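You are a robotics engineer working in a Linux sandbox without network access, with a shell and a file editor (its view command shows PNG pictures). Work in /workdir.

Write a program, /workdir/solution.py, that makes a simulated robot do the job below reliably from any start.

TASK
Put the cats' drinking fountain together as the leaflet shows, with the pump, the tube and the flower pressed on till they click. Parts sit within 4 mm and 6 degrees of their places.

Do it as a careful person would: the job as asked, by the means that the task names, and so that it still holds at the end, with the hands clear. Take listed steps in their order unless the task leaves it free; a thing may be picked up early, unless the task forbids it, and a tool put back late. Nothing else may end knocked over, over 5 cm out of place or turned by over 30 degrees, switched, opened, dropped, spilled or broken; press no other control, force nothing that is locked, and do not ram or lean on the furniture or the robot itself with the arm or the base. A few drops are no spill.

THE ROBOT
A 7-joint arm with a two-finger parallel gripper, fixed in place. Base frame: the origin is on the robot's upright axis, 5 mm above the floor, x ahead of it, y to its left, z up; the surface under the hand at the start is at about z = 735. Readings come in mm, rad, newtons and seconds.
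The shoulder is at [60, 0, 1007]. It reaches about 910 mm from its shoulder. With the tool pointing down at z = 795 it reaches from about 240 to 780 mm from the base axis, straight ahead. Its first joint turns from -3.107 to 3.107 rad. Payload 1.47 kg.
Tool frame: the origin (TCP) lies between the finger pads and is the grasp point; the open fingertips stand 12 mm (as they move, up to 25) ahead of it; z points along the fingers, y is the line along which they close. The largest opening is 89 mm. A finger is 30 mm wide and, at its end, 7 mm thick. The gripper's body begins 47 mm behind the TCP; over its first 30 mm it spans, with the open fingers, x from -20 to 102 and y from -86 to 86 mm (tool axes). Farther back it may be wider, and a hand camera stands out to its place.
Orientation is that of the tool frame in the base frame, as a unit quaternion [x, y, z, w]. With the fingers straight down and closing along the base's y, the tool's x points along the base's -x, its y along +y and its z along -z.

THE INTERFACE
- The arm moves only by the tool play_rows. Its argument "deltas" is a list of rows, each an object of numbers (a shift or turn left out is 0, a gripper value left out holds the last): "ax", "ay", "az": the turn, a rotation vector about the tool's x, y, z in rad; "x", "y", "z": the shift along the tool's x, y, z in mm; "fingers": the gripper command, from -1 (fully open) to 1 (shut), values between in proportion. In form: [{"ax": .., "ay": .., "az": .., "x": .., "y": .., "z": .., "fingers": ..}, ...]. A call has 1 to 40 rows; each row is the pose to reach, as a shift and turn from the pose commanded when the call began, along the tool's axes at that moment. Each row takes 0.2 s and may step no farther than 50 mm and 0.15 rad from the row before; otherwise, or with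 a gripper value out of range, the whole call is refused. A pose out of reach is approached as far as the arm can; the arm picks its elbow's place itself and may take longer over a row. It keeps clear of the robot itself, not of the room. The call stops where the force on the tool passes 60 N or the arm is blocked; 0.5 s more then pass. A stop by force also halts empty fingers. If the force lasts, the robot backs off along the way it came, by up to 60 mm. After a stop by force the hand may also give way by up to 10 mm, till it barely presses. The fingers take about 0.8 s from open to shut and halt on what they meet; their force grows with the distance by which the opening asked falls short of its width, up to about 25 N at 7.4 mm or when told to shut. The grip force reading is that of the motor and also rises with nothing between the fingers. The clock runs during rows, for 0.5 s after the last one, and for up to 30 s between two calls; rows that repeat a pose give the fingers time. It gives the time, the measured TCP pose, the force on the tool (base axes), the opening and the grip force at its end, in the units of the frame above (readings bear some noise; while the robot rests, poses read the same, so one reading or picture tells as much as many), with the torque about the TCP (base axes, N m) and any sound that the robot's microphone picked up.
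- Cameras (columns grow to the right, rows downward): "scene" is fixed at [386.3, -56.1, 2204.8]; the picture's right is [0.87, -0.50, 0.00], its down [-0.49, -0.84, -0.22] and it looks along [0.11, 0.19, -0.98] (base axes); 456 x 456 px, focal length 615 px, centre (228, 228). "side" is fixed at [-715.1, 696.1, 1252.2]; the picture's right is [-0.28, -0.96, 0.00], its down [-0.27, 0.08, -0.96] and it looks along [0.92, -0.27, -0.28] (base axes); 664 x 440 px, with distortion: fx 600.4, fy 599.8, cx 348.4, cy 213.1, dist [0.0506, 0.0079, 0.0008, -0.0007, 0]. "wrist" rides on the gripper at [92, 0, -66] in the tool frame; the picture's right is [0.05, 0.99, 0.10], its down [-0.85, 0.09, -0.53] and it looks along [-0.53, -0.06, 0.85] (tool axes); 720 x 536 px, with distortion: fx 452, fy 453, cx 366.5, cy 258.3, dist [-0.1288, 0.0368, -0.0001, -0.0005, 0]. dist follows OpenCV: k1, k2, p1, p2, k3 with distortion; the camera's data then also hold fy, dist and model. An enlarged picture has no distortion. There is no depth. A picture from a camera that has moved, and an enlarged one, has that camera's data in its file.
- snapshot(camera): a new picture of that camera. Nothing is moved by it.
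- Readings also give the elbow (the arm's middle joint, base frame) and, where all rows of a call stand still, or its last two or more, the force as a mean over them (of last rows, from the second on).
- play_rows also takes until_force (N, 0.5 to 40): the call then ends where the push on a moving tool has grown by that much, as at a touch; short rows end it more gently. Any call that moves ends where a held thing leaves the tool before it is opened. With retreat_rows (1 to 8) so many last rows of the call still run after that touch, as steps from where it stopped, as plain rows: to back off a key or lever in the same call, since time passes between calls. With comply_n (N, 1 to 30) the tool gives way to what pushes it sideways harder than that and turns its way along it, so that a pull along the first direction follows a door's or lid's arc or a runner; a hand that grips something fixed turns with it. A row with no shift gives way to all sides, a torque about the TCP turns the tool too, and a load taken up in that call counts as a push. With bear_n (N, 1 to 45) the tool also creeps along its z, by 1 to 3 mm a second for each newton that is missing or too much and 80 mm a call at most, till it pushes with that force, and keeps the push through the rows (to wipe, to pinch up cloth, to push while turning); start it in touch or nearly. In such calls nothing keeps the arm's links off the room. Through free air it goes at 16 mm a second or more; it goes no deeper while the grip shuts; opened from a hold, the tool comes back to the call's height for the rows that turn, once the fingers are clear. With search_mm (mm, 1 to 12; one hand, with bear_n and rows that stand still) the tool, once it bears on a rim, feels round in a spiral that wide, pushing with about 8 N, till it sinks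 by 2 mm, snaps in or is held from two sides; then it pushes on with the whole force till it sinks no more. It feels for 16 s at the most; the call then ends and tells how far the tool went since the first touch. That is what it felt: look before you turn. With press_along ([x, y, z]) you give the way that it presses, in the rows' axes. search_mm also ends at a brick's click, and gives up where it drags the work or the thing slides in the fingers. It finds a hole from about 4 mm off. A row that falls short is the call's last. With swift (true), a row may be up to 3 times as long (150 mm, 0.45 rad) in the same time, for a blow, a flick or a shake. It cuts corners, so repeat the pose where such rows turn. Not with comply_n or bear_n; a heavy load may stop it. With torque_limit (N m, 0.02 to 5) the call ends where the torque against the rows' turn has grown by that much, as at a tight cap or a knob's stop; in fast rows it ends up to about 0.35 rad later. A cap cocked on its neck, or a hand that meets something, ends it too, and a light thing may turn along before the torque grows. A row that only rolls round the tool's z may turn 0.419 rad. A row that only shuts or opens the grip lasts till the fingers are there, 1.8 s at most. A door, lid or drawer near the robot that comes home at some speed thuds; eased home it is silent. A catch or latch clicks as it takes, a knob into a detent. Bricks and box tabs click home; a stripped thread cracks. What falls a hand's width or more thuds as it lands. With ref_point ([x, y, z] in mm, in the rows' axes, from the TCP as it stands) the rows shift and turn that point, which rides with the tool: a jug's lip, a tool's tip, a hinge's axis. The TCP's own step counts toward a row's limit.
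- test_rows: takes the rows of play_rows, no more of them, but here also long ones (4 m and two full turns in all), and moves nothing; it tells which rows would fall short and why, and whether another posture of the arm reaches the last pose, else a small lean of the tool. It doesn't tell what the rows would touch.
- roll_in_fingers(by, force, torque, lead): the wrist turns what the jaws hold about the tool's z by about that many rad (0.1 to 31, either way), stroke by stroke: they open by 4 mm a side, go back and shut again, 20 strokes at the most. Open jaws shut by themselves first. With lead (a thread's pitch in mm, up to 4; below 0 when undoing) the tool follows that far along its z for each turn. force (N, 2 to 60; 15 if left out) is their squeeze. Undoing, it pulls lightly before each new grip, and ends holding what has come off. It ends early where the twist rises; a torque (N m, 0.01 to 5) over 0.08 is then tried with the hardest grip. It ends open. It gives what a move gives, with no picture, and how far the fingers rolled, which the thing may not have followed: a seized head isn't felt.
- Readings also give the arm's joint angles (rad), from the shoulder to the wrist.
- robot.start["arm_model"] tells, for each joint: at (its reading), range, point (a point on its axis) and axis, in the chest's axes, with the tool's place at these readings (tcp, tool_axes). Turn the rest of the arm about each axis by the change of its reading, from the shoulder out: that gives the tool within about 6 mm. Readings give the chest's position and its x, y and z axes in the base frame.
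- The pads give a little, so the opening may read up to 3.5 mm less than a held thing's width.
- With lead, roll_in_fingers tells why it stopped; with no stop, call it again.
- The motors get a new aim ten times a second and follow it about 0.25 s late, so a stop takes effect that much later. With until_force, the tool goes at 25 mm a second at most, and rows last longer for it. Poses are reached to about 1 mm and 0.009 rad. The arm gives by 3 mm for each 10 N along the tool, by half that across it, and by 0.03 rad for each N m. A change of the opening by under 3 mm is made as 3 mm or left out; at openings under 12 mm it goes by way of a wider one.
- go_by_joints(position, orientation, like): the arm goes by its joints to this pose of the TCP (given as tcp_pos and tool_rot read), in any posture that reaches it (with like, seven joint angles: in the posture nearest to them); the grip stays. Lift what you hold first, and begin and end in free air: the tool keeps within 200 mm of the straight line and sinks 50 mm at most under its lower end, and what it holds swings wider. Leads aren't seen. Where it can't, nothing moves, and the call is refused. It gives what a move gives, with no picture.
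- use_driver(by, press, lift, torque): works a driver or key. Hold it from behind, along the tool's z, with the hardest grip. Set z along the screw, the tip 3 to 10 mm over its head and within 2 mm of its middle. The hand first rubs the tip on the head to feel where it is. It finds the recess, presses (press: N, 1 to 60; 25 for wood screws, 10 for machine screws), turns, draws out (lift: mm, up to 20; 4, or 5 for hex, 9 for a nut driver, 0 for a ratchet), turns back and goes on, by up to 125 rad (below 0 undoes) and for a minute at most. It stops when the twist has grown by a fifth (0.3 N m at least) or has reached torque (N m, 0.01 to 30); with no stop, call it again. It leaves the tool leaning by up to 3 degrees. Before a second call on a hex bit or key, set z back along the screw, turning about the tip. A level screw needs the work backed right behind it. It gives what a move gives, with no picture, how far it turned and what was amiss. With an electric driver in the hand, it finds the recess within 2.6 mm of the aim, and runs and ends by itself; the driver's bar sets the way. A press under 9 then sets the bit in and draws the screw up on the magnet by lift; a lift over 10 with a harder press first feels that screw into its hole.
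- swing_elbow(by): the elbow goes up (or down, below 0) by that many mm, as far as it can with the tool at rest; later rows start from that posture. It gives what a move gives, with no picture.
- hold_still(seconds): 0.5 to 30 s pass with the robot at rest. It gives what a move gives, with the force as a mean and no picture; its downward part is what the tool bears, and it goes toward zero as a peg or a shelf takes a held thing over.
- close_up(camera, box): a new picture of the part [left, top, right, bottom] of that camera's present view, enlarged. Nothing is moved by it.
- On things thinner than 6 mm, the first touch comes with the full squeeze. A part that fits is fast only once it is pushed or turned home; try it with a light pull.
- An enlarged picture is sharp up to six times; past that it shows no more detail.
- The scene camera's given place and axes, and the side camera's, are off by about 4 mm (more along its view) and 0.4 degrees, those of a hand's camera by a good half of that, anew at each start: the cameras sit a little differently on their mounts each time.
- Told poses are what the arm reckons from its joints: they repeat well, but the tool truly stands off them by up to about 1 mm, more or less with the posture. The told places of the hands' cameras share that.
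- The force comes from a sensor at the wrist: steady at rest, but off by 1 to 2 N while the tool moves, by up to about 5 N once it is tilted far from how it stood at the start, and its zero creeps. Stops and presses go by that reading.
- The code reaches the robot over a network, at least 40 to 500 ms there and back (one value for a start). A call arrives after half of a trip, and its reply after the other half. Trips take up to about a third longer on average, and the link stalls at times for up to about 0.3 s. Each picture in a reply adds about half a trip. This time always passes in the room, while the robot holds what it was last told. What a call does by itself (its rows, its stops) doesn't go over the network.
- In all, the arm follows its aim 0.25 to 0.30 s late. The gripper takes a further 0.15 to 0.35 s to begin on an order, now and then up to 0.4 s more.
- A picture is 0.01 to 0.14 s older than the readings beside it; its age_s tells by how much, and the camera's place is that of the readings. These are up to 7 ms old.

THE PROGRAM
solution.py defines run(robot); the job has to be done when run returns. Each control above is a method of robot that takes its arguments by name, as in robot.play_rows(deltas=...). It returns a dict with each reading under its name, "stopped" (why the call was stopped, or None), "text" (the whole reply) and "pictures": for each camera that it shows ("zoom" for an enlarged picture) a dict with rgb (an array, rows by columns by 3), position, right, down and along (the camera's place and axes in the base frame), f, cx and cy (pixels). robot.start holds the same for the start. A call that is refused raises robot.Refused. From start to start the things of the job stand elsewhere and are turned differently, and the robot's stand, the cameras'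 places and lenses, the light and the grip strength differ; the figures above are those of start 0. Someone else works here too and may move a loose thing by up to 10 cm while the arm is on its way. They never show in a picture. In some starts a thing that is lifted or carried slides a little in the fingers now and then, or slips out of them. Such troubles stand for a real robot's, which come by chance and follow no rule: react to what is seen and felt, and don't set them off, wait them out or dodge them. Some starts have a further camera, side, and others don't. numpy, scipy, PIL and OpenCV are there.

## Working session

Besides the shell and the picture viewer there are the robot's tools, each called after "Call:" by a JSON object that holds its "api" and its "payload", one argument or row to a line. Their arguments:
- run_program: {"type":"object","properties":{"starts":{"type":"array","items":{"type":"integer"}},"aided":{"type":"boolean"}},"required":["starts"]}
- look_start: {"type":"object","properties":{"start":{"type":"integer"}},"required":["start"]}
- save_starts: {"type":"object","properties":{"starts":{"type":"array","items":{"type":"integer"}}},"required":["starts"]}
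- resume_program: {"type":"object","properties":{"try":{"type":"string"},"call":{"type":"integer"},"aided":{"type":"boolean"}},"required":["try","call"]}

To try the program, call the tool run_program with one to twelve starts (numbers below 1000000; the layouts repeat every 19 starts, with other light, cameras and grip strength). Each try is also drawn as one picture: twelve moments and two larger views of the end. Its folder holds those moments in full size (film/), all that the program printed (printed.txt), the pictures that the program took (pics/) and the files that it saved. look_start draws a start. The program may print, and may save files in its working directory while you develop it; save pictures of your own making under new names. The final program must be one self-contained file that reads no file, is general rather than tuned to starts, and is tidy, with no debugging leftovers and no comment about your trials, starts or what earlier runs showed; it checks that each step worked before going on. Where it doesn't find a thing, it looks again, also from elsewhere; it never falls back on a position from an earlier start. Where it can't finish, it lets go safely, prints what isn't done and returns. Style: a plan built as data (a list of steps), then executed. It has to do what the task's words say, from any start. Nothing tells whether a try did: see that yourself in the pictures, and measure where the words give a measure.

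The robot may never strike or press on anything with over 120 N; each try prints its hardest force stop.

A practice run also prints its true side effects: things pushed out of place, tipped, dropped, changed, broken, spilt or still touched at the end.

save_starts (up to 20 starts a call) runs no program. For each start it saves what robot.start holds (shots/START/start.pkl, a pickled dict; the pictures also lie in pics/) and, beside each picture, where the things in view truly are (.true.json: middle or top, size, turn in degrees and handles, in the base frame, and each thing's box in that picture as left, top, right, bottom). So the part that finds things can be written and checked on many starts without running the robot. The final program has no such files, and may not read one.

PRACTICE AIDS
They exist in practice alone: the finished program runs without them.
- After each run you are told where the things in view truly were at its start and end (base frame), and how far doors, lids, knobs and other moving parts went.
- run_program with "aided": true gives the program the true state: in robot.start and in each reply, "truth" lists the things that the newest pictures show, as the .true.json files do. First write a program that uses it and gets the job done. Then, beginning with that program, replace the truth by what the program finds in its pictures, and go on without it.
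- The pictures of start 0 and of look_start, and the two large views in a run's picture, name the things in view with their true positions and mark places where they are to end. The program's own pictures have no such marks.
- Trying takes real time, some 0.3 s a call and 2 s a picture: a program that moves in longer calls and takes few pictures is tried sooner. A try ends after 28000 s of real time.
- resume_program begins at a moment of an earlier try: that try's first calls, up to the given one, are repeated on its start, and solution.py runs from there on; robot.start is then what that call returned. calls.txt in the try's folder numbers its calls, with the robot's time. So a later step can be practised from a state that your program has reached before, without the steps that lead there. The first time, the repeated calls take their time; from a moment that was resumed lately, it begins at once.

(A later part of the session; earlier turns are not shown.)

```bash
cd /workdir && cat src/10_geometry* src/20_shapes* src/25_robot*
```

```text
"""Puts the cats' drinking fountain together, part by part, in the leaflet's order.

The scene camera finds the parts by colour and outline. The hand camera, calibrated on the
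bowl, fits a model to each part's edges: on the table, in the fingers and in its seat. Grips are
chosen for reach and clearance. Seating is checked by touch, by sight and by the click.
Lengths are in mm, angles in rad, poses are 4 x 4 matrices in the base frame.
"""
from contextlib import suppress
from dataclasses import dataclass, field, replace
from functools import cached_property, lru_cache
from itertools import product
from operator import itemgetter
from typing import Callable

import cv2
import numpy as np
from scipy.spatial import ConvexHull
from scipy.spatial.transform import Rotation

# ---------------------------------------------------------------------------- geometry

UP = np.array([0.0, 0.0, 1.0])
FLAT = np.array([1.0, 1.0, 0.0])
first = itemgetter(0)


def unit(v):
    return v / np.maximum(np.linalg.norm(v, axis=-1, keepdims=True), 1e-9)


def dot(a, b):
    return (a * b).sum(-1)


def wrap(angle):
    return (angle + np.pi) % (2 * np.pi) - np.pi


def heading(angle):
    """The level unit vector(s) of the given direction(s)."""
    return np.stack([np.cos(angle), np.sin(angle), np.zeros_like(angle, dtype=float)], axis=-1)


def direction(v):
    return np.arctan2(v[1], v[0])


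def around(count):
    return np.arange(count) * 2 * np.pi / count


def ramp(value, zero, one):
    return np.clip((value - zero) / (one - zero), 0, 1)


def shift(x, y, z):
    pose = np.eye(4)
    pose[:3, 3] = x, y, z
    return pose


def turn(x, y, z):
    """The pose of a rotation vector."""
    pose = np.eye(4)
    pose[:3, :3] = cv2.Rodrigues(np.array([x, y, z], float))[0]
    return pose


def inverse(pose):
    return np.linalg.inv(pose)


def apply(pose, points):
    return np.asarray(points) @ pose[:3, :3].T + pose[:3, 3]


def rotation_vector(pose):
    return Rotation.from_matrix(pose[:3, :3]).as_rotvec()


def swing(a, b):
    """The rotation vector that takes one unit vector to another the shortest way."""
    axis = np.cross(a, b)
    return unit(axis) * np.arctan2(np.linalg.norm(axis), a @ b)


def raised(pose, height):
    return shift(0, 0, height) @ pose


def turned_about(pose, point, rotation):
    return shift(*point) @ turn(*rotation) @ shift(*-np.asarray(point)) @ pose


def tilt_of(pose):
    return np.arccos(np.clip(pose[2, 2], -1, 1))


def level_gap(a, b):
    return np.linalg.norm(a[:2, 3] - b[:2, 3])


def difference(a, b):
    """Distance and angle between two poses."""
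    return np.linalg.norm(a[:3, 3] - b[:3, 3]), np.linalg.norm(rotation_vector(inverse(a) @ b))


# ---------------------------------------------------------------------------- the parts' shapes
# Each part is described at its nominal size, standing on its origin with z up.


def beyond(*excess):
    """Signed distance to a solid, from how far a point exceeds each of its bounds."""
    excess = np.stack(np.broadcast_arrays(*excess))
    return np.sqrt((np.maximum(excess, 0) ** 2).sum(0)) + np.minimum(excess.max(0), 0)


def outside(value, low, high):
    return np.maximum(low - value, value - high)


def ring(inner, outer, low, high, y_from=None):
    """Distance function of an upright ring or disc, optionally cut off at y_from."""
    def distance(p):
        radial = outside(np.hypot(p[..., 0], p[..., 1]), inner or -outer, outer)
        if y_from is not None:
            radial = np.maximum(radial, y_from - p[..., 1])
        return beyond(radial, outside(p[..., 2], low, high))
    return distance


def box(xs, ys, zs):
    """Distance function of a box."""
    return lambda p: beyond(*(outside(p[..., k], *span) for k, span in enumerate((xs, ys, zs))))


def curve(points, rounding=0.0):
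    """Edge samples along a polyline: rows of place, tangent and the edge's rounding radius."""
    points = np.asarray(points, float)
    middles, tangents = (points[1:] + points[:-1]) / 2, unit(np.diff(points, axis=0))
    return np.c_[middles, tangents, np.full(len(middles), rounding)]


def circle(radius, height, rounding=0.0, span=(0, 2 * np.pi)):
    count = int((20 + 1.5 * radius) * (span[1] - span[0]) / (2 * np.pi))
    angles = span[0] + (np.arange(count) + 0.5) * (span[1] - span[0]) / count
    return np.c_[radius * heading(angles) + height * UP, heading(angles + np.pi / 2),
                 np.full(count, rounding)]


def line(a, b, spacing=3.0):
    return curve(np.linspace(a, b, 2 + int(np.linalg.norm(np.subtract(a, b)) / spacing)))


def petals(height):
    angles = np.linspace(0, 2 * np.pi, 97)
    aside = wrap(8 * angles) / 8
    radius = 16.8 * np.cos(aside) + np.sqrt(10.1 ** 2 - (16.8 * np.sin(aside)) ** 2)
    return curve(radius[:, None] * heading(angles) + height * UP)


def half_moon(height):
    outer, notch, cut = 82.5, 16.5, 2.9
    edges = [circle(r, height, span=(np.arcsin(cut / r), np.pi - np.arcsin(cut / r)))
             for r in (outer, notch)]
    return np.vstack(edges + [line((k * notch, cut, height), (k * outer, cut, height)) for k in (-1, 1)])


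TAB_Y = 47.1
TAB_TOP = np.vstack([line((-11, TAB_Y + k * 5.8, 25.7), (11, TAB_Y + k * 5.8, 25.7), 1) for k in (-1, 1)]
                    + [line((k * 14, TAB_Y - 4, 25.7), (k * 14, TAB_Y + 4, 25.7), 1) for k in (-1, 1)])


@dataclass
class Shape:
    colour: str
    radius: float
    height: float
    solids: list                # distance functions
    edges: list                 # edges that show in a picture
    walls: list                 # (radius, low, high) of cylinders, whose outlines show too
    period: float = 0.0         # the turn after which it looks the same; 0 if it is round
    rests: tuple = ((0.0, 0.0),)  # (tilt, height of the origin) in which it can lie
    sure: float = 0.6           # the share of its edges that a picture must bear out

    def distance(self, points):
        return np.min([solid(points) for solid in self.solids], axis=0)

    @cached_property
    def core(self):
        """Points spread through its material."""
        points = np.random.default_rng(0).uniform([-1, -1, 0], 1, (8000, 3)) * [self.radius, self.radius, self.height]
        return points[self.distance(points) < -0.5][:150]

    @property
    def is_plate(self):
        return self.radius > 2 * self.height


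SHAPES = {
    "bowl": Shape(
        "blue", 97.3, 78,
        [ring(0, 89, 0, 8), ring(79, 89, 0, 46), ring(89.5, 97, 40, 77.5), ring(22.8, 26, 0, 13.5)],
        [circle(94.9, 76.6, 2.0), circle(90.8, 77.8, -1.0), circle(23.7, 14.1)],
        []),
    "pump": Shape(
        "black", 22, 44,
        [ring(0, 22, 0, 27), ring(0, 19, 0, 30), ring(0, 6, 0, 42.5)],
        [circle(21.9, 27.2), circle(6, 42.8), circle(6, 30.5), circle(22, 1.4)],
        [(22, 2, 27), (6, 30, 42.5)],
        rests=((0, 0), (np.pi / 2, 22)), sure=0.65),
    "sponge": Shape(
        "blue", 29, 24,
        [ring(22.8, 28.8, 0, 23.3)],
        [circle(28.8, 23.6), circle(22.75, 23.2), circle(29, 1.1), circle(22.9, 1.1)],
        [(29, 1, 23)],
        rests=((0, 0), (np.pi / 2, 29)), sure=0.72),
    "tube": Shape(
        "grey", 12.5, 85,
        [ring(6.3, 12.3, 0, 4.2), ring(6.3, 9, 0, 84)],
        [circle(12.3, 0), circle(12.4, 4.2), circle(6.8, 0.3), circle(8.9, 84.1), circle(6.2, 85)],
        [(9, 8, 83), (12.4, 0, 4)],
        rests=((np.pi / 2 + 0.045, 12.6), (0, 0)), sure=0.68),
    "basket": Shape(
        "light", 87.4, 28,
        [ring(9.7, 87, 0, 4), ring(84, 87, 0, 15.5), ring(9.7, 15, 0, 28),
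         box((14, 85), (-1.5, 1.5), (0, 14)), box((-85, -14), (-1.5, 1.5), (0, 14))],
        [circle(87.15, 15.8), circle(84, 16.3), circle(9.6, 28.5), circle(14.75, 28.2)]
        + [line((k * 20, y, 14.2), (k * 80, y, 14.2)) for k in (-1, 1) for y in (-1.5, 1.5)],
        [(15, 12, 27)], period=np.pi),
    "filter": Shape(
        "dark", 82.7, 26,
        [ring(16.6, 82.5, 0, 10.6, y_from=2.9), box((-14, 14), (TAB_Y - 5.8, TAB_Y + 5.8), (0, 25.6))],
        [half_moon(10.6), half_moon(0.8)[::2], TAB_TOP],
        [], period=2 * np.pi, sure=0.64),
    "dish": Shape(
        "grey", 97.3, 32,
        [ring(9.7, 97, 0, 10), ring(93, 97, 0, 15), ring(9.7, 15.5, 0, 32)],
        [circle(96.85, 14.9), circle(93, 15.4), circle(87, 11.8), circle(9.6, 32.8), circle(15.5, 32)],
        [(15.5, 16, 30)]),
    "flower": Shape(
        "yellow", 26, 27,
        [ring(0, 14, 0, 20), ring(0, 24, 19, 24.5), ring(3.8, 8.5, 19, 28)],
        [petals(25), circle(3.7, 29.2), circle(9.1, 26.1), circle(14, 0.5)],
        [(14, 1, 18)], period=np.pi / 4,
        rests=((0, 0), (np.pi, 27), (1.0, 11.8))),
}
SHAPES["filter's tab"] = replace(SHAPES["filter"], edges=[TAB_TOP])


@dataclass(eq=False)
class Part:
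    kind: str
    pose: np.ndarray = None     # where it was last seen; None while that is unknown
    scale: float = 1.0
    seated: bool = False
    tints: np.ndarray = None    # samples of its colour
    misses: list = field(default_factory=list)  # places where it was looked for in vain

    @property
    def shape(self):
        return SHAPES[self.kind]

    @property
    def middle(self):
        """Its middle, in its own frame."""
        return self.scale * np.array([0, 42 if self.kind == "filter" else 0, self.shape.height / 2])

    @property
    def place(self):
        return apply(self.pose, self.middle)

    @property
    def hull(self):
        """Points round its foot and its top that enclose it, in its own frame."""
        angles = np.linspace(0, np.pi, 13) if self.kind == "filter" else around(24)
        return self.scale * np.vstack([self.shape.radius * heading(angles) + height * UP
                                       for height in (0, self.shape.height)])

    @property
    def core(self):
        return apply(self.pose, self.scale * self.shape.core)

    @property
    def top(self):
        return apply(self.pose, self.hull)[:, 2].max()

    @property
    def extent(self):
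        """How far it reaches from its middle, seen from above."""
        return np.linalg.norm((apply(self.pose, self.hull) - self.place) * FLAT, axis=1).max()

    def distance(self, points, pose=None):
        local = apply(inverse(self.pose if pose is None else pose), points)
        return self.scale * self.shape.distance(local / self.scale)


# ---------------------------------------------------------------------------- the robot's shape

SHOULDER = np.array([60.0, 0.0, 1007.0])
UPPER_ARM, FOREARM, FOREARM_KINK, WRIST_OFFSET, HAND_LENGTH = 297.7, 351.2, 0.2225, 76.0, 247.0
JOINT_RADIUS, WIDE_OPEN = 60.0, 89.0
MOST_GIVE = 30.0    # how far the arm can lag behind its aim in a lasting push


def azimuth(place):
    return direction(place - SHOULDER)


def stretch(place):
    return np.linalg.norm((place - SHOULDER) * FLAT, axis=-1)


def pointing_down(yaw, lean=0.0):
    """The tool's orientation with the camera toward yaw and the fingers leaning that way."""
    return turn(0, 0, yaw) @ turn(0, -lean, 0) @ turn(np.pi, 0, 0)


def backed_off(tool, height):
    """The tool's pose, raised without moving along the line of closing."""
    way = UP - tool[2, 1] * tool[:3, 1]
    return shift(*way * height / way[2]) @ tool


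def fingertip(opening):
    """How far the fingertips stand ahead of the TCP; they swing on 55 mm links."""
    return np.sqrt(55.0 ** 2 - ((opening - 18) / 2) ** 2) - 30


def finger_boxes(opening):
    """Pads, fingers and knuckles as (x, y, z) spans in the tool frame."""
    half, tip = opening / 2, fingertip(opening)
    pieces = ((15, 0, 7.5, 0, 17), (15, 0, 14, 17, 40), (18, 3, 24, 40, 52), (18, 3, 34, 52, 70),
              (18, 20, 48, 70, 110))
    return [((-x, x), sorted((side * (half + near), side * (half + far))), (tip - back, tip - front))
            for x, near, far, front, back in pieces for side in (-1, 1)]


def skin(spans, spacing):
    """Points over the faces of a box."""
    axes = [np.linspace(low, high, 2 + int((high - low) / spacing)) for low, high in spans]
    points = np.stack(np.meshgrid(*axes), axis=-1).reshape(-1, 3)
    return points[np.any((points == points.min(0)) | (points == points.max(0)), axis=1)]


@lru_cache(maxsize=None)
def hand_skin(opening):
    palm, body, bracket = ((-21, 21), (-30, 30), (-77, -46)), ((-44, 44), (-55, 55), (-150, -77)), \
        ((40, 112), (-22, 22), (-150, -90))
    return np.vstack([skin(spans, 5.5) for spans in finger_boxes(opening)]
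                     + [skin(spans, 9) for spans in (palm, body, bracket)])


CAMERA_SKIN = skin(((-48, 48), (-15, 15), (-29, 3)), 8)


def posture(tools):
    """For tool poses: the strain on the arm (infinite if out of reach), the wrist and the forearm's axis."""
    fingers, camera_side = tools[..., :3, 2], tools[..., :3, 0]
    heel = tools[..., :3, 3] - HAND_LENGTH * fingers - SHOULDER
    forearm = unit(heel * FLAT)
    for _ in range(5):
        offset = unit(forearm - dot(forearm, fingers)[..., None] * fingers)
        wrist = heel - WRIST_OFFSET * offset
        span, outward = np.linalg.norm(wrist, axis=-1), unit(wrist * FLAT)
        corner = np.arccos(np.clip((span ** 2 + FOREARM ** 2 - UPPER_ARM ** 2) / (2 * span * FOREARM), -1, 1))
        pitch = (np.arcsin(wrist[..., 2] / span) - corner - FOREARM_KINK)[..., None]
        forearm, under = outward * np.cos(pitch) + UP * np.sin(pitch), outward * np.sin(pitch) - UP * np.cos(pitch)
    bend = np.arccos(np.clip(dot(forearm, fingers), -1, 1))
    twist = np.abs(np.arctan2(dot(np.cross(forearm, under), fingers), dot(under, fingers)))
    roll = np.arccos(np.clip(dot(offset, camera_side), -1, 1))
    strain = (ramp(span, 600, 643) ** 2 + ramp(span, 340, 250) ** 2 + ramp(bend, 0.6, 0.25) ** 2
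              + 0.2 * twist ** 2 + 0.06 * roll ** 2)
    reached = (250 < span) & (span < 643) & (bend > 0.25) & (twist < 1.6) & (roll < 2.6)
    return np.where(reached, strain, np.inf), wrist + SHOULDER, forearm


def wrist_joints(tool):
    """The middles of balls that enclose the wrist and the end of the forearm."""
    _, wrist, forearm = posture(tool)
    return np.vstack([apply(tool, np.outer([-175, -215, -HAND_LENGTH], UP)), wrist, wrist - 80 * forearm])
```

```bash
cd /workdir && cat src/30_vision* src/40_survey* src/45_hunt*
```

```text
# ---------------------------------------------------------------------------- fitting shapes to edges

SIGHT_STEPS = np.geomspace(2, 130, 32)
LEVEL, SPATIAL = (0, 1, 5), (0, 1, 2, 3, 4, 5)    # free axes of a fit: shifts, then turns


class View:
    """A picture with its camera. A hand camera's view also knows where the fingers are."""

    def __init__(self, picture, correction=np.eye(4), tool=None, opening=0.0):
        self.told = np.eye(4)
        self.told[:3] = np.transpose([picture[k] for k in ("right", "down", "along", "position")])
        self.pose = self.told @ correction
        self.focal = np.array([picture["f"], picture.get("fy", picture["f"])])
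        self.centre = np.array([picture["cx"], picture["cy"]]) - 0.5
        self.distortion = np.array(picture.get("dist", np.zeros(5)), float)
        self.tool, self.opening = tool, opening
        self.rgb = np.asarray(picture["rgb"], np.float32)
        self.size = np.array(self.rgb.shape[1::-1])
        self.tones = cv2.GaussianBlur(np.log(self.rgb + 30), (0, 0), 0.8)

    @property
    def eye(self):
        return self.pose[:3, 3]

    def project(self, points):
        local = (points - self.eye) @ self.pose[:3, :3]
        x, y = np.moveaxis(local[..., :2] / np.maximum(local[..., 2:], 1.0), -1, 0)
        k1, k2, p1, p2, k3 = self.distortion
        rr = np.minimum(x * x + y * y, 1.8)
        radial = 1 + rr * (k1 + rr * (k2 + rr * k3))
        bent = [x * radial + 2 * p1 * x * y + p2 * (rr + 2 * x * x),
                y * radial + 2 * p2 * x * y + p1 * (rr + 2 * y * y)]
        return np.stack(bent, axis=-1) * self.focal + self.centre

    def rays(self, pixels):
        bent = ((np.asarray(pixels, float) - self.centre) / self.focal).reshape(-1, 1, 2)
        flat = cv2.undistortPoints(bent, np.eye(3), self.distortion).reshape(-1, 2)
        return unit(np.c_[flat, np.ones(len(flat))] @ self.pose[:3, :3].T)

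    def on_level(self, pixels, height):
        """Where the pixels' rays meet a level plane."""
        rays = self.rays(pixels)
        return self.eye + rays * (height - self.eye[2]) / np.minimum(rays[:, 2:], -0.02)

    def shows(self, pixels, margin=4):
        return np.all((pixels > margin) & (pixels < self.size - 1 - margin), axis=-1)

    @cached_property
    def grain(self):
        """Edge strength (0 to 1) times cosine and sine of twice the edge's direction."""
        soft = cv2.GaussianBlur(self.tones, (0, 0), 1.0)
        gx, gy = (cv2.Sobel(soft, cv2.CV_32F, k, 1 - k) / 8 for k in (1, 0))
        power = (gx * gx + gy * gy).mean(2) + 0.02 ** 2
        grain = np.dstack([(gx * gx - gy * gy).mean(2) / power, (2 * gx * gy).mean(2) / power])
        return cv2.GaussianBlur(grain, (0, 0), 1.2)


def tints_of(rgb):
    """How light, how red and how warm colours are, on a logarithmic scale."""
    red, green, blue = np.moveaxis(np.log(rgb + 10), -1, 0)
    return np.stack([(red + green + blue) / 3, red - green, (red + green) / 2 - blue], axis=-1)


def sample(image, pixels):
    """Image values at a two-dimensional array of pixel places."""
    return cv2.remap(image, pixels.astype(np.float32), None, cv2.INTER_LINEAR,
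                     borderMode=cv2.BORDER_REPLICATE)


def visible_edges(view, part, pose, others=()):
    """The part's edge points that the view shows: places, pixels and normals in the picture."""
    shape = part.shape
    eye = apply(inverse(pose), view.eye) / part.scale
    edges = list(shape.edges)
    for radius, low, high in shape.walls:
        if np.hypot(*eye[:2]) > 1.5 * radius:
            spread = np.arccos(radius / np.hypot(*eye[:2]))
            feet = radius * heading(direction(eye) + np.array([-spread, spread]))
            edges += [line(foot + low * UP, foot + high * UP, 2.5) for foot in feet]
    edges = np.vstack(edges)
    local, tangents = edges[:, :3], edges[:, 3:6]
    sight = unit(eye - local)
    local = local + edges[:, 6:] * unit(np.cross(tangents, sight))
    lines = local[:, None] + sight[:, None] * SIGHT_STEPS[:, None]
    placed = pose @ np.diag([part.scale] * 3 + [1.0])
    points = apply(placed, local)
    pixels = view.project(points)
    seen = view.shows(pixels) & (shape.distance(lines).min(1) > -0.5)
    lines = apply(placed, lines)
    for other in others:
        seen[seen] = other.distance(lines[seen]).min(1) > -0.5
    if view.tool is not None:
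        for spans in finger_boxes(view.opening):
            corners = np.stack(np.meshgrid(*spans), axis=-1).reshape(-1, 3)
            ends = apply(inverse(view.tool), np.vstack([view.eye, points]))
            step = ends[1:] - ends[0] + 1e-9
            limits = np.sort([(corners.min(0) - 1 - ends[0]) / step, (corners.max(0) + 1 - ends[0]) / step], axis=0)
            seen &= limits[0].max(1) > np.minimum(limits[1].min(1), 1)
    along = unit(view.project(apply(placed, local + 0.1 * tangents)) - pixels)
    return points[seen], pixels[seen], (along[:, ::-1] * [1, -1])[seen]


def edge_offsets(view, pixels, normals, reach):
    """How far along its normal each pixel is from an edge of the picture, and how clear that is."""
    steps = np.arange(-reach - 1.5, reach + 1.6, 0.5)
    across = pixels[:, None] + normals[:, None] * steps[:, None]
    along = (normals[:, ::-1] * [1, -1])[:, None]
    profile = np.mean([sample(view.tones, across + k * along) for k in (-2, 0, 2)], axis=0)
    slope = np.sqrt(((profile[:, 2:] - profile[:, :-2]) ** 2).mean(2))
    before, here, after = slope[:, :-2], slope[:, 1:-1], slope[:, 2:]
    steps = steps[2:-2]
    merit = np.where((here >= before) & (here > after), here, 0) * np.exp(-(steps / reach) ** 2)
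    rows, best = np.arange(len(pixels)), merit.argmax(1)
    before, here, after = before[rows, best], here[rows, best], after[rows, best]
    fine = 0.25 * (after - before) / np.maximum(2 * here - before - after, 1e-6)
    return steps[best] + np.clip(fine, -0.5, 0.5), ramp(here, 0.006, 0.035) * (merit[rows, best] > 0)


def nudged(pose, pivot, step):
    return shift(*step[:3]) @ turned_about(pose, pivot, step[3:])


def edge_equations(view, part, pose, others, reach):
    """Edge points, their offsets and weights, and how each offset follows its point's place."""
    points, pixels, normals = visible_edges(view, part, pose, others)
    if len(points) < 12:
        return points[:0], np.zeros(0), np.zeros(0), points[:0]
    offsets, clarity = edge_offsets(view, pixels, normals, reach)
    weights = clarity / (1 + (offsets / (0.4 * reach)) ** 2)
    slopes = np.stack([((view.project(points + 0.01 * axis) - pixels) * normals).sum(1) / 0.01
                       for axis in np.eye(3)], axis=1)
    return points, offsets, weights, slopes


def support(views, part, pose, others=()):
    """The share of the part's edges that the pictures bear out."""
    marks = []
    for view in views:
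        points, pixels, normals = visible_edges(view, part, pose, others)
        if len(points):
            slack = max(1.2, 0.45 * view.focal[0] / np.linalg.norm(points.mean(0) - view.eye))
            offsets, clarity = edge_offsets(view, pixels, normals, 2.5 * slack)
            marks.extend((np.abs(offsets) < slack) * ramp(clarity, 0, 0.4))
    return float(np.sum(marks) / max(len(marks), 40 * len(views)))


def refine(views, part, pose, free=LEVEL, others=(), reaches=(7, 5, 4, 3, 2.5, 2.5)):
    """Moves the pose along the free axes till the part's edges lie on those of the pictures."""
    free = list(free)
    damping = np.diag([0.3] * 3 + [1500.0] * 3)[np.ix_(free, free)]
    for reach in reaches:
        pivot = apply(pose, part.middle)
        points, offsets, weights, slopes = map(np.concatenate, zip(
            *(edge_equations(view, part, pose, others, reach) for view in views)))
        jacobian = np.c_[slopes, np.cross(points - pivot, slopes)][:, free]
        step = np.zeros(6)
        step[free] = np.linalg.solve(jacobian.T * weights @ jacobian + damping, jacobian.T @ (weights * offsets))
        pose = nudged(pose, pivot, step)
    return pose


def slide_to_edges(view, part, pose, radius, others=()):
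    """The level shifts within the radius that best match the picture's edges: merits and poses."""
    points, pixels, normals = visible_edges(view, part, pose, others)
    if len(points) < 12:
        return [(0.0, pose)]
    pitch = 2 * np.linalg.norm(points.mean(0) - view.eye) / view.focal[0]
    grid = np.arange(-(radius // pitch), radius // pitch + 1) * pitch
    moves = np.stack(np.meshgrid(grid, grid), axis=-1).reshape(-1, 2)
    few = slice(None, None, 1 + len(points) // 150)
    rates = np.stack([view.project(points[few] + axis) - pixels[few] for axis in np.eye(3)[:2]])
    grain = sample(view.grain, pixels[few] + np.tensordot(moves, rates, 1))
    nx, ny = normals[few].T
    merit = (grain[..., 0] * (nx * nx - ny * ny) + grain[..., 1] * 2 * nx * ny).mean(1)
    peaks = []
    for _ in range(4):
        best = moves[merit.argmax()]
        peaks.append((merit.max(), shift(*best, 0) @ pose))
        merit[np.linalg.norm(moves - best, axis=1) < 3 * pitch] = -1
    return peaks


def twists(part, pose):
    """The pose, and slight turns of it about the part's axis if the part is not round."""
    return [pose @ turn(0, 0, 0.02 * k) for k in (range(-22, 23) if part.shape.period else [0])]


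def best_fit(views, part, guesses, radius, free=LEVEL, others=(), keep=10):
    """The best fit that starts near any of the guesses: its support and pose."""
    starts = sorted((peak for guess in guesses for peak in slide_to_edges(views[0], part, guess, radius, others)),
                    key=first, reverse=True)
    fits = [refine(views, part, pose, free, others) for _, pose in starts[:keep]]
    return max(((support(views, part, pose, others), pose) for pose in fits), key=first)


def fit_size(view, part, radius):
    """Sets the part's place and scale to the best match of its outline; gives that match's merit."""
    sizes = np.arange(0.84, 1.17, 0.015)
    merit, part.pose, part.scale = max(
        ((*slide_to_edges(view, Part(part.kind, scale=size), part.pose, radius)[0], size) for size in sizes),
        key=first)
    return merit


def calibrate(sightings, error):
    """Fits the hand camera's error and the parts' size and places to (part, views) pairs; gives that error."""
    newest = sightings[-1][0]
    spread = np.r_[1.0, [2.5] * 3, [0.004] * 3, [30, 30] * len(sightings)]
    total = np.r_[newest.scale, error[:3, 3], rotation_vector(error)]
    for doubt, reach in ((0.14, 7), (0.07, 6), (0, 5), (0, 4), (0, 3), (0, 2.5), (0, 2.5), (0, 2.5)):
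        matrix, vector = np.diag(spread ** -2), np.zeros(len(spread))
        vector[1:7] = -total[1:] / spread[1:7] ** 2
        for index, (part, views) in enumerate(sightings):
            for view in views:
                seen = slide_to_edges(view, part, part.pose, doubt * part.shape.radius * (part is newest))[0][1]
                points, offsets, weights, slopes = edge_equations(view, part, seen, (), reach)
                weights = weights * 12 / max(len(weights), 120)
                axes = view.pose[:3, :3]
                jacobian = np.zeros((len(points), len(spread)))
                jacobian[:, :7] = np.c_[dot(slopes, points - seen[:3, 3]) / part.scale,
                                        -slopes @ axes, -np.cross(points - view.eye, slopes) @ axes]
                jacobian[:, 7 + 2 * index:9 + 2 * index] = slopes[:, :2]
                matrix += jacobian.T * weights @ jacobian
                vector += jacobian.T @ (weights * (offsets + slopes @ (seen - part.pose)[:3, 3]))
        step = np.linalg.solve(matrix, vector)
        total += step[:7]
        error = shift(*total[1:4]) @ turn(*total[4:])
        for (part, views), moved in zip(sightings, step[7:].reshape(-1, 2)):
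            part.pose, part.scale = shift(*moved, 0) @ part.pose, total[0]
            for view in views:
                view.pose = view.told @ error
    return error


# ---------------------------------------------------------------------------- finding parts from afar

CELL = 2.5      # pitch of the table's map


def grid_of(radius):
    steps = CELL * np.arange(-(radius // CELL), radius // CELL + 1)
    return np.stack(np.broadcast_arrays(steps[None], steps[:, None], 0.0), axis=-1)


def resting_poses(part, place, turns=24):
    """The poses in which the part can lie with its middle over a place on a level surface."""
    poses = []
    for tilt, height in part.shape.rests:
        period = 2 * np.pi if np.sin(tilt) > 0.1 else part.shape.period
        for yaw in np.arange(0, max(period - 0.01, 0.01), 2 * np.pi / turns):
            pose = turn(0, 0, yaw) @ turn(0, tilt, 0)
            poses.append(shift(*place + height * part.scale * UP - apply(pose, part.middle) * FLAT) @ pose)
    return poses


def outline_gap(part, pose, cells, sight):
    """How far each cell of a level plane lies outside the part's outline, seen along sight."""
    heights = apply(pose, part.hull)[:, 2]
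    return np.min([part.distance(cells + sight * (height - cells[..., 2:]) / sight[2], pose)
                   for height in np.arange(heights.min() + 2, heights.max(), 5)], axis=0)


class TableMap:
    """A picture laid flat on the table, with how much each cell looks like each colour of part."""

    def __init__(self, view, centre):
        self.view, self.centre = view, centre
        self.cells = grid_of(660) + centre
        pixels = view.project(self.cells)
        shown = view.shows(pixels)
        tones = tints_of(sample(view.rgb, pixels))
        near = tones[shown & self.within(centre, 380)]
        near = near[::1 + len(near) // 600]
        alike = np.linalg.norm((near[:, None] - near) / [0.08, 0.025, 0.03], axis=2) < 1
        table_tone = near[alike[alike.sum(1).argmax()]].mean(0)
        lighter, redder, warmer = np.moveaxis(tones - table_tone, -1, 0)
        blue = ramp(-redder, 0.08, 0.2) * ramp(-redder - warmer, 0.35, 0.6)
        yellow = ramp(warmer, 0.2, 0.5) * ramp(lighter, -1.0, -0.7)
        plain = (1 - blue) * ramp(warmer, 0.5, 0.2)
        neutral = ramp(-warmer - 0.5 * redder, 0.03, 0.1) * plain
        self.likeness = {
            "blue": blue, "yellow": yellow,
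            "light": neutral * ramp(lighter, -0.4, -0.2),
            "grey": neutral * ramp(lighter, 0.02, -0.1),
            "dark": plain * ramp(lighter, -0.25, -0.45),
            "black": plain * ramp(lighter, -0.4, -0.75)}
        self.bare = (1 - neutral) * plain * ramp(lighter, -0.7, -0.4) * shown
        self.taken = np.zeros_like(shown)
        self.hidden = ~shown

    def within(self, place, radius):
        return np.linalg.norm((self.cells - place)[..., :2], axis=2) < radius

    def explain(self, part):
        """Marks the cells that a known part covers, so that no other is found there."""
        near = self.within(part.place, 1.3 * part.shape.radius + part.shape.height)
        self.taken[near] |= outline_gap(part, part.pose, self.cells[near], self.view.eye - part.place) < 5

    def search(self, part):
        """How well the part explains the map at best, from 0 to 1, and its pose there."""
        likeness = np.float32(self.likeness[part.shape.colour] * ~self.taken * ~self.hidden)
        surround = np.float32(np.where(self.taken, 0.8, self.bare * (1 - likeness)))
        allowed = ~np.any([self.hidden, np.abs(stretch(self.cells) - 600) > 380] + [self.within(miss, 25) for miss in part.misses], axis=0)
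        patch = grid_of(1.2 * part.shape.radius + 0.6 * part.shape.height + 10)
        sight = self.view.eye - self.centre
        best = 0.0, None
        for pose in resting_poses(part, np.zeros(3)):
            gaps = outline_gap(part, pose, patch, sight)
            inside, rim = gaps < 0.5, (gaps > 4) & (gaps < 10 + 0.1 * part.shape.radius)
            merit = (cv2.filter2D(likeness, -1, np.float32(inside / (inside.sum() + 40)))
                     * ramp(cv2.filter2D(surround, -1, np.float32(rim / rim.sum())), 0.25, 0.95) * allowed)
            merit *= 1.0 if np.isclose(tilt_of(pose), part.shape.rests[0][0]) else 0.85
            if merit.max() > best[0]:
                cell = self.cells[np.unravel_index(merit.argmax(), merit.shape)]
                ray = self.view.eye - cell
                parallax = apply(pose, part.middle)[2] * (ray / ray[2] - sight / sight[2])
                best = float(merit.max()), shift(*cell + parallax) @ pose
        return best


# ---------------------------------------------------------------------------- finding a part that lies anyhow


class Hunt:
    """Searches several views for a part in any pose, by scattering poses and keeping the best."""

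    def __init__(self, views, part):
        self.views, self.part = views, part
        self.random = np.random.default_rng(0)
        edges = np.vstack(part.shape.edges)
        edges = edges[::len(edges) // 30]
        self.points, self.tangents = part.scale * edges[:, :3] - part.middle, edges[:, 3:6]
        self.walls = part.scale * np.reshape([(side * radius, height) for radius, low, high in part.shape.walls
                                              for height in np.arange(low + 3, high, 7) for side in (-1, 1)], (-1, 2))
        self.core = part.scale * part.shape.core[:20] - part.middle
        self.likeness = [self.colour_likeness(view) for view in views]

    def colour_likeness(self, view):
        if self.part.tints is None:
            return np.zeros(view.rgb.shape[:2], np.float32)
        spread = self.part.tints.std(0) + [0.35, 0.05, 0.08]
        misfit = (tints_of(cv2.GaussianBlur(view.rgb, (0, 0), 1.5)) - np.median(self.part.tints, axis=0)) / spread
        return np.float32(1 / (1 + dot(misfit, misfit) ** 2 / 4))

    def merits(self, turns, places, grains):
        """For many poses at once, how well the pictures' edges and colours bear them out."""
        axes, back, places = turns[:, None, :, 2], turns.transpose(0, 2, 1), places[:, None]
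        tangents = np.concatenate([self.tangents @ back, np.repeat(axes, len(self.walls), 1)], axis=1)
        merit = 0.0
        for view, grain, likeness in zip(self.views, grains, self.likeness):
            outlines = (self.walls[:, :1] * unit(np.cross(axes, view.eye - places))
                        + (self.walls[:, 1:] - self.part.middle[2]) * axes)
            points = places + np.concatenate([self.points @ back, outlines], axis=1)
            pixels = view.project(points)
            tx, ty = np.moveaxis(unit(view.project(points + tangents) - pixels), -1, 0)
            cosine, sine = np.moveaxis(sample(grain, pixels), -1, 0)
            edge = ((cosine * (ty * ty - tx * tx) - sine * 2 * tx * ty) * view.shows(pixels)).mean(1)
            colour = sample(likeness, view.project(places + self.core @ back)).mean(1)
            merit = merit + (edge + 0.1) * (colour + 0.3)
        return merit

    def candidates(self, low, high):
        """The likeliest poses with the part's middle in the box from low to high."""
        count, size = 30000, max(self.part.shape.radius, self.part.shape.height / 2)
        places = self.random.uniform(low, high, (count, 3))
        turns = Rotation.from_quat(self.random.normal(size=(count, 4))).as_matrix()
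        if self.part.shape.is_plate:
            angles = self.random.uniform(-1, 1, (count, 3)) * [np.pi, 0.5, 0.5]
            turns = Rotation.from_euler("zyx", angles).as_matrix()
        for blur, scatter, rounds, keep in ((6, 0, 0, 4000), (5, 7, 12, 800), (3, 4, 30, 150), (1, 2, 60, 40)):
            grains = [cv2.GaussianBlur(view.grain, (0, 0), blur) for view in self.views]
            merit = self.merits(turns, places, grains)
            for _ in range(rounds):
                steps = scatter * self.random.normal(size=(2, len(places), 3)) * self.random.random((2, len(places), 1))
                tried = Rotation.from_rotvec(1.5 * steps[0] / size).as_matrix() @ turns, places + steps[1]
                gained = self.merits(*tried, grains)
                better = gained > merit
                turns[better], places[better], merit[better] = tried[0][better], tried[1][better], gained[better]
            order = np.argsort(-merit)
            bins = np.c_[places, size * turns[:, :, 2]][order] // 6
            order = order[np.sort(np.unique(bins, axis=0, return_index=True)[1])][:keep]
            turns, places = turns[order], places[order]
        return [shift(*place) @ turn(*Rotation.from_matrix(matrix).as_rotvec()) @ shift(*-self.part.middle)
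                for matrix, place in zip(turns, places)]
```

```bash
cd /workdir && cat src/50_arm* src/60_cell*
```

```text
# ---------------------------------------------------------------------------- moving the arm


class Trouble(Exception):
    """A step did not go as planned."""


class Slipped(Trouble):
    """The load has left the fingers."""


class Arm:
    """Moves the tool through poses of the base frame."""

    def __init__(self, robot):
        self.robot, self.reading = robot, robot.start
        self.aim = self.pose    # the pose last commanded, from which rows are counted
        self.clicks = 0

    @property
    def pose(self):
        return shift(*self.reading["tcp_pos"]) @ turn(*Rotation.from_quat(self.reading["tool_rot"]).as_rotvec())

    @property
    def opening(self):
        return float(np.clip(self.reading["gripper_width"], 0, WIDE_OPEN))

    @property
    def force(self):
        return np.array(self.reading["wrist_force"], float)

    def take_in(self, reading):
        self.reading = reading
        self.clicks += any(sound in str(reading.get("heard")) for sound in ("snap", "click"))

    def play(self, poses, opening=None, **options):
        """Goes through the poses; gives the reason if it was stopped on the way."""
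        for start in range(0, len(poses), 40):
            batch = poses[start:start + 40]
            steps = [inverse(self.aim) @ pose for pose in batch]
            numbers = np.round([(*step[:3, 3], *rotation_vector(step)) for step in steps], 5)
            rows = [dict(zip(("x", "y", "z", "ax", "ay", "az"), row)) for row in numbers.tolist()]
            if opening is not None:
                rows[0]["fingers"] = float(np.clip(1 - 2 * opening / WIDE_OPEN, -1, 1))
            try:
                self.take_in(self.robot.play_rows(deltas=rows, **options))
            except self.robot.Refused as refusal:
                raise Trouble(f"a move was refused: {refusal}") from refusal
            stopped = self.reading["stopped"]
            self.track_aim(batch[-1])
            if stopped and "left the tool" in stopped:
                raise Slipped("the part slipped out of the fingers")
            if stopped:
                return stopped
        return None

    def track_aim(self, asked):
        """Keeps the aim in step with the robot's own, which is reset where a move stops or falls short."""
        def is_off():
            return free and np.any(np.greater(difference(asked, self.pose), (2.5, 0.03)))

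        stopped, free = self.reading["stopped"], np.linalg.norm(self.force) < 3
        if not stopped and is_off():
            self.take_in(self.robot.hold_still(seconds=0.8))
        reset = stopped or is_off()
        if reset and difference(asked, self.pose)[1] > 0.015:
            self.aim = self.pose
        else:
            self.aim = shift(*(1.0 if reset else 0.25 * free) * (self.pose - asked)[:3, 3]) @ asked

    @property
    def is_twisted(self):
        return abs(self.reading["joint angles"][2]) > 1.2

    def untwist(self):
        """Brings the arm back to its plain posture, with the elbow on top, and the tool to where it is."""
        place, like = self.aim[:3, 3], list(self.reading["joint angles"])
        like[:3], like[4] = (float(azimuth(place)), 0.0, 0.0), 0.0
        with suppress(self.robot.Refused):
            orientation = Rotation.from_matrix(self.aim[:3, :3]).as_quat()
            self.take_in(self.robot.go_by_joints(position=place.tolist(), orientation=orientation.tolist(), like=like))
            self.track_aim(self.aim)

    def straight(self, goal, step):
        gap, angle = difference(self.aim, goal)
        count = int(max(gap / step, angle / 0.13)) + 1
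        way, rotation = (goal - self.aim)[:3, 3], rotation_vector(inverse(self.aim) @ goal)
        return [shift(*way * k) @ self.aim @ turn(*rotation * k) for k in np.arange(1, count + 1) / count]

    def follow(self, poses, opening=None):
        stopped = self.play(poses, opening)
        if stopped:
            raise Trouble(f"a move was stopped: {stopped}")

    def move(self, goal, step=25):
        if np.any(np.greater(difference(self.aim, goal), (0.2, 0.002))):
            self.follow(self.straight(goal, step))

    def feel(self, goal, force=4.0, step=2.0):
        """Moves gently toward the goal; tells whether something stays in the way."""
        for _ in range(5):
            before = self.pose
            if not self.play(self.straight(goal, step), until_force=force):
                return False
            if difference(before, self.pose)[0] < 1 or difference(self.pose, goal)[0] < 6:
                break
        return True

    def press(self, hardest):
        """Presses straight down, harder and harder, till something clicks; the last push is a short one."""
        clicks, start = self.clicks, self.aim
        for _ in range(20):
            stopped = self.play([shift(*self.force * FLAT / 4 - 2.5 * UP) @ self.aim] * 2)
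            note("  press", self.force, self.pose[2, 3], self.aim[2, 3])
            if stopped or self.clicks > clicks or self.force[2] > hardest:
                break
            give = (self.aim - self.pose)[:3, 3]
            if np.linalg.norm(give) > MOST_GIVE:
                self.play([shift(*give * (hardest / max(self.force[2], hardest / 2) - 1)) @ self.aim] * 2)
                break
        self.move(raised(start, 3), step=12)

    def grip(self, opening):
        self.play([self.aim], opening)

    def squeeze(self, opening):
        """Shuts the fingers to the opening and waits till they rest, as a soft part gives way in fits."""
        for _ in range(10):
            before = self.opening
            with suppress(Slipped):
                self.grip(opening)
                if abs(self.opening - before) < 0.2:
                    return

    def arc(self, start, goal, step):
        """Poses that swing round the shoulder from start to goal without winding up the wrist."""
        def polar(pose):
            bearing = azimuth(pose[:3, 3])
            local = turn(0, 0, -bearing) @ pose
            lean = swing(-UP, local[:3, 2])
            roll = direction((turn(*-lean) @ local)[:3, 0])
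            return np.r_[stretch(pose[:3, 3]), bearing, pose[2, 3], roll, lean]

        def between(share):
            reach, bearing, height, roll, *lean = here + share * (there - here)
            reach -= 0.8 * share * (1 - share) * abs(there[0] - here[0])
            return (shift(*SHOULDER * FLAT) @ turn(0, 0, bearing) @ shift(reach, 0, height)
                    @ turn(*lean) @ pointing_down(roll))

        here, there = polar(start), polar(goal)
        wrist_roll = self.reading["joint angles"][6]
        here[3] = wrap(here[3] + wrist_roll) - wrist_roll
        coarse = [between(share) for share in np.linspace(0, 1, 11)]
        count = int(10 * np.max([np.divide(difference(a, b), (step, 0.13)) for a, b in zip(coarse, coarse[1:])])) + 1
        return [between(share) for share in np.linspace(0, 1, count + 1)]


# ---------------------------------------------------------------------------- the work place

ROUGH_TABLE_HEIGHT = 735.0
SURVEY_ORDER = ("bowl", "dish", "basket", "filter", "filter", "flower", "sponge", "pump", "tube")


def cheapest(options, extra_cost=lambda option: 0.0):
    """Of (cost, option) pairs, the one whose cost with the extra cost is least; (inf, None) if none will do."""
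    best = np.inf, None
    for cost, option in sorted(options, key=first)[:600]:
        if cost >= best[0]:
            break
        best = min(best, (cost + extra_cost(option), option), key=first)
    return best


class Workplace:
    """What is known of the table and the parts, and the ways to look at them and move among them."""

    def __init__(self, robot):
        self.robot, self.arm = robot, Arm(robot)
        self.parts = [Part(kind) for kind in SURVEY_ORDER]
        self.bowl = self.parts[0]
        self.table = ROUGH_TABLE_HEIGHT
        self.camera = inverse(self.arm.pose) @ View(robot.start["pictures"]["wrist"]).pose
        self.camera_error, self.scene_error = np.eye(4), np.zeros(3)
        scene = View(robot.start["pictures"]["scene"])
        self.centre = scene.on_level([scene.size / 2], self.table)[0]
        self.setbacks = 0                   # in the present step; after each, views are taken from other sides
        self.sightings = []                 # (part, views) pairs on which the hand camera is calibrated
        self.load, self.held = None, None   # the part in the fingers, and its pose in the tool frame

    def known(self, *but):
        return [part for part in self.parts if part.pose is not None and part not in (*but, self.load)]

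    def on_table(self, place):
        return place * FLAT + self.table * UP

    # -- moving

    def hand(self, tool, opening):
        return apply(tool, np.vstack([hand_skin(round(opening)), apply(self.camera, CAMERA_SKIN)]))

    def crowding(self, tool, opening, parts):
        """The cost of how near the hand comes to the table and the parts; infinite if it touches."""
        points, joints = self.hand(tool, opening), wrist_joints(tool)
        if min(points[:, 2].min(), joints[:, 2].min() - JOINT_RADIUS) < self.table + 1:
            return np.inf
        cost = 0.0
        for part in parts:
            hull = apply(part.pose, part.hull)
            near = points[np.all((points > hull.min(0) - 14) & (points < hull.max(0) + 14), axis=1)]
            gap = min(part.distance(near).min(initial=14), part.distance(joints).min() - JOINT_RADIUS)
            if gap < 1.5:
                return np.inf
            cost += 1.5 * ramp(gap, 14, 1.5) ** 3
        return cost

    def ceiling(self):
        """A height that passes over all the parts."""
        return max([part.top for part in self.known()] + [self.table + 85]) + 16

    def aloft(self, tool):
        """The tool's pose, raised to pass over the parts: over all, or with a load over those nearby."""
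        points = np.vstack([self.hand(tool, self.arm.opening if self.load else 20),
                            wrist_joints(tool) - JOINT_RADIUS * UP])
        if not self.load:
            return raised(tool, max(self.ceiling() - points[:, 2].min(), 0))
        hull = self.load.hull
        points = np.vstack([points, apply(tool @ self.held, np.vstack([hull, hull * [0.4, 0.4, 1]]))])
        lift = self.table + (25 if len(self.known()) == len(self.parts) - 1 else 100) - points[:, 2].min()
        for part in self.known():
            near = np.linalg.norm((points - part.place) * FLAT, axis=1) < part.extent + 45
            lift = max(lift, part.top + 16 - points[near, 2].min(initial=np.inf))
        return raised(tool, max(lift, 0))

    def travel(self, goal, opening=None):
        """Up, over and down to the goal."""
        if level_gap(self.arm.aim, goal) > 5 or difference(self.arm.aim, goal)[1] > 0.05:
            path = [self.aloft(pose) for pose in self.arm.arc(self.arm.aim, goal, 25 if self.load else 35)]
            heights, index = np.array(path)[:, 2, 3], np.arange(len(path))
            smooth = (heights - 25 * np.abs(index[:, None] - index)).max(1)
            path = [raised(pose, lift) for pose, lift in zip(path, smooth - heights)]
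            self.arm.move(path[0])
            self.arm.follow(path[1:], opening)
        self.arm.move(goal)
        if opening is not None and abs(opening - self.arm.opening) > 3:
            self.arm.grip(opening)

    # -- looking

    def view(self):
        picture = self.robot.snapshot(camera="wrist")["pictures"]["wrist"]
        return View(picture, self.camera_error, self.arm.pose, self.arm.opening)

    def view_of(self, place, side=0.0, distance=230, lean=0.0):
        """Takes the hand camera to a view of the place; side is its turn away from the far side."""
        options = []
        for turned, leaning, above in product(around(24), (0, 0.25, 0.5, 0.7), (0.08, 0.3)):
            sight = self.camera[:3, :3] @ [0, -np.sin(above), np.cos(above)]
            tool = (shift(*place) @ pointing_down(azimuth(place) + side + turned, leaning)
                    @ shift(*-self.camera[:3, 3] - distance * sight))
            sight = tool[:3, :3] @ sight
            tool = shift(*sight / sight[2] * (self.aloft(tool) - tool)[2, 3]) @ tool
            cost = abs(wrap(turned)) + 2 * abs(leaning - lean) + 3 * (0.3 - above if self.load else above)
            cost += 2 * ramp(stretch(apply(tool, self.camera[:3, 3])), 780, 900)
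            options.append((cost + 0.5 * posture(tool)[0], tool))
        _, tool = cheapest(options)
        if tool is None:
            raise Trouble("the hand camera cannot get near enough")
        self.travel(self.aloft(tool), None if self.load else WIDE_OPEN)
        return self.view()

    def views_of(self, place, sides, distance):
        return [self.view_of(place, side, distance) for side in sorted(wrap(np.add(sides, 0.7 * self.setbacks)))]

    def park(self):
        """Swings the arm aside, clear of the parts and of the scene camera's view."""
        bearing = azimuth(self.centre) - 1.5
        self.travel(shift(*SHOULDER + 420 * heading(bearing) - 50 * UP) @ pointing_down(bearing))
        if self.arm.is_twisted:
            note("untwist", self.arm.reading["joint angles"])
            self.arm.untwist()

    def scene_view(self):
        self.park()
        view = View(self.robot.snapshot(camera="scene")["pictures"]["scene"])
        view.pose = shift(*self.scene_error) @ view.pose
        return view

    def spot(self, view, centre, wanted):
        """Looks for the wanted parts in a view from afar; those that do not show become unknown."""
        table = TableMap(view, self.on_table(centre))
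        for part in self.known(*wanted):
            table.explain(part)
        for part in wanted:
            merit, part.pose = table.search(part)
            note("spot", part.kind, merit, part.pose is not None and part.place)
            if merit < 0.25:
                part.pose = None
                continue
            if part is self.bowl:
                fit_size(view, part, 30)
                self.rescale(part.scale)
            part.pose = best_fit([view], part, [part.pose], 0.25 * part.shape.radius, keep=1)[1]
            table.explain(part)

    def survey(self, needed):
        """Finds the loose parts in the scene camera's picture, and the needed one from the hand's if not."""
        self.spot(self.scene_view(), self.centre, [part for part in self.parts if not part.seated])
        for aside in (-0.55, 0, 0.55):
            if needed.pose is None:
                centre = self.on_table(SHOULDER + 560 * heading(azimuth(self.centre) + aside))
                self.spot(self.view_of(centre, distance=460, lean=0.5), centre, [needed])

    def rescale(self, scale):
        for part in self.parts:
            part.scale = scale

    def calibrate_on(self, part, views):
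        """Refines the hand camera's error and the parts' size on an upright part; tells whether its views agree."""
        sightings = [(replace(seen), its_views) for seen, its_views in self.sightings + [(part, views)]]
        error, fitted = calibrate(sightings, self.camera_error), sightings[-1][0]
        note("calibrated", self.table, "%.4f" % fitted.scale, error[:3, 3], [support([view], fitted, fitted.pose) for view in views])
        if min(support([view], fitted, fitted.pose) for view in views) < 0.45:
            return False
        self.sightings, self.camera_error, part.pose = sightings, error, fitted.pose
        self.rescale(fitted.scale)
        return True

    def has_room(self, part, pose):
        """Whether the part could be at the pose without lying inside the table or another part."""
        core = replace(part, pose=pose).core
        return core[:, 2].min() > self.table - 2 and all(other.distance(core).min() > -2 for other in self.known(part))

    def find_lying(self, part, place):
        """Looks for the part at rest on the table near the place."""
        view = self.view_of(place + 15 * UP, 0.3 * self.setbacks, 200 + 0.6 * part.shape.radius)
        quality, pose = best_fit([view], part, resting_poses(part, place, 90), 22, others=self.known())
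        note("locate", part.kind, quality, pose[:3, 3], tilt_of(pose))
        if quality > part.shape.sure and self.has_room(part, pose):
            part.pose = pose
            part.tints = tints_of(sample(view.rgb, view.project(part.core[None]))[0])

    def find_anyhow(self, part, place):
        """Looks from three sides for the part in any pose near the place."""
        sides = np.array([-2.5, -0.5, 1.5]) + 0.5 * len(part.misses)
        views = self.views_of(place + 35 * UP, sides, 270 + 0.5 * part.shape.radius)
        guesses = Hunt(views, part).candidates(place - [95, 95, -8], place + [95, 95, self.ceiling() - self.table])
        fits = [refine(views, part, guess, SPATIAL, self.known()) for guess in guesses]
        quality, pose = max(((support(views, part, pose, self.known()) * self.has_room(part, pose), pose)
                             for pose in fits), key=first)
        note("hunt", part.kind, quality, apply(pose, part.middle), np.degrees(tilt_of(pose)), "at", place)
        if quality > part.shape.sure:
            upside_down = part.kind == "sponge" and pose[2, 2] < 0
            part.pose = pose @ turned_about(np.eye(4), part.middle, [np.pi * upside_down, 0, 0])

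    def places_to_look(self, part):
        """Where the part was last, then where surveys show something like it, and the bowl."""
        if part.pose is not None:
            yield part.place
        for _ in range(2):
            self.survey(part)
            if part.pose is not None:
                yield part.place
            yield self.bowl.place

    def locate(self, part):
        """Finds a loose part's exact pose with the hand camera."""
        part.misses.clear()
        for place in map(self.on_table, self.places_to_look(part)):
            part.pose = None
            part.misses.append(place)
            for find in (self.find_lying, self.find_anyhow):
                find(part, place)
                if part.pose is not None:
                    part.misses.clear()
                    return
        raise Trouble(f"the {part.kind} was not found")
```

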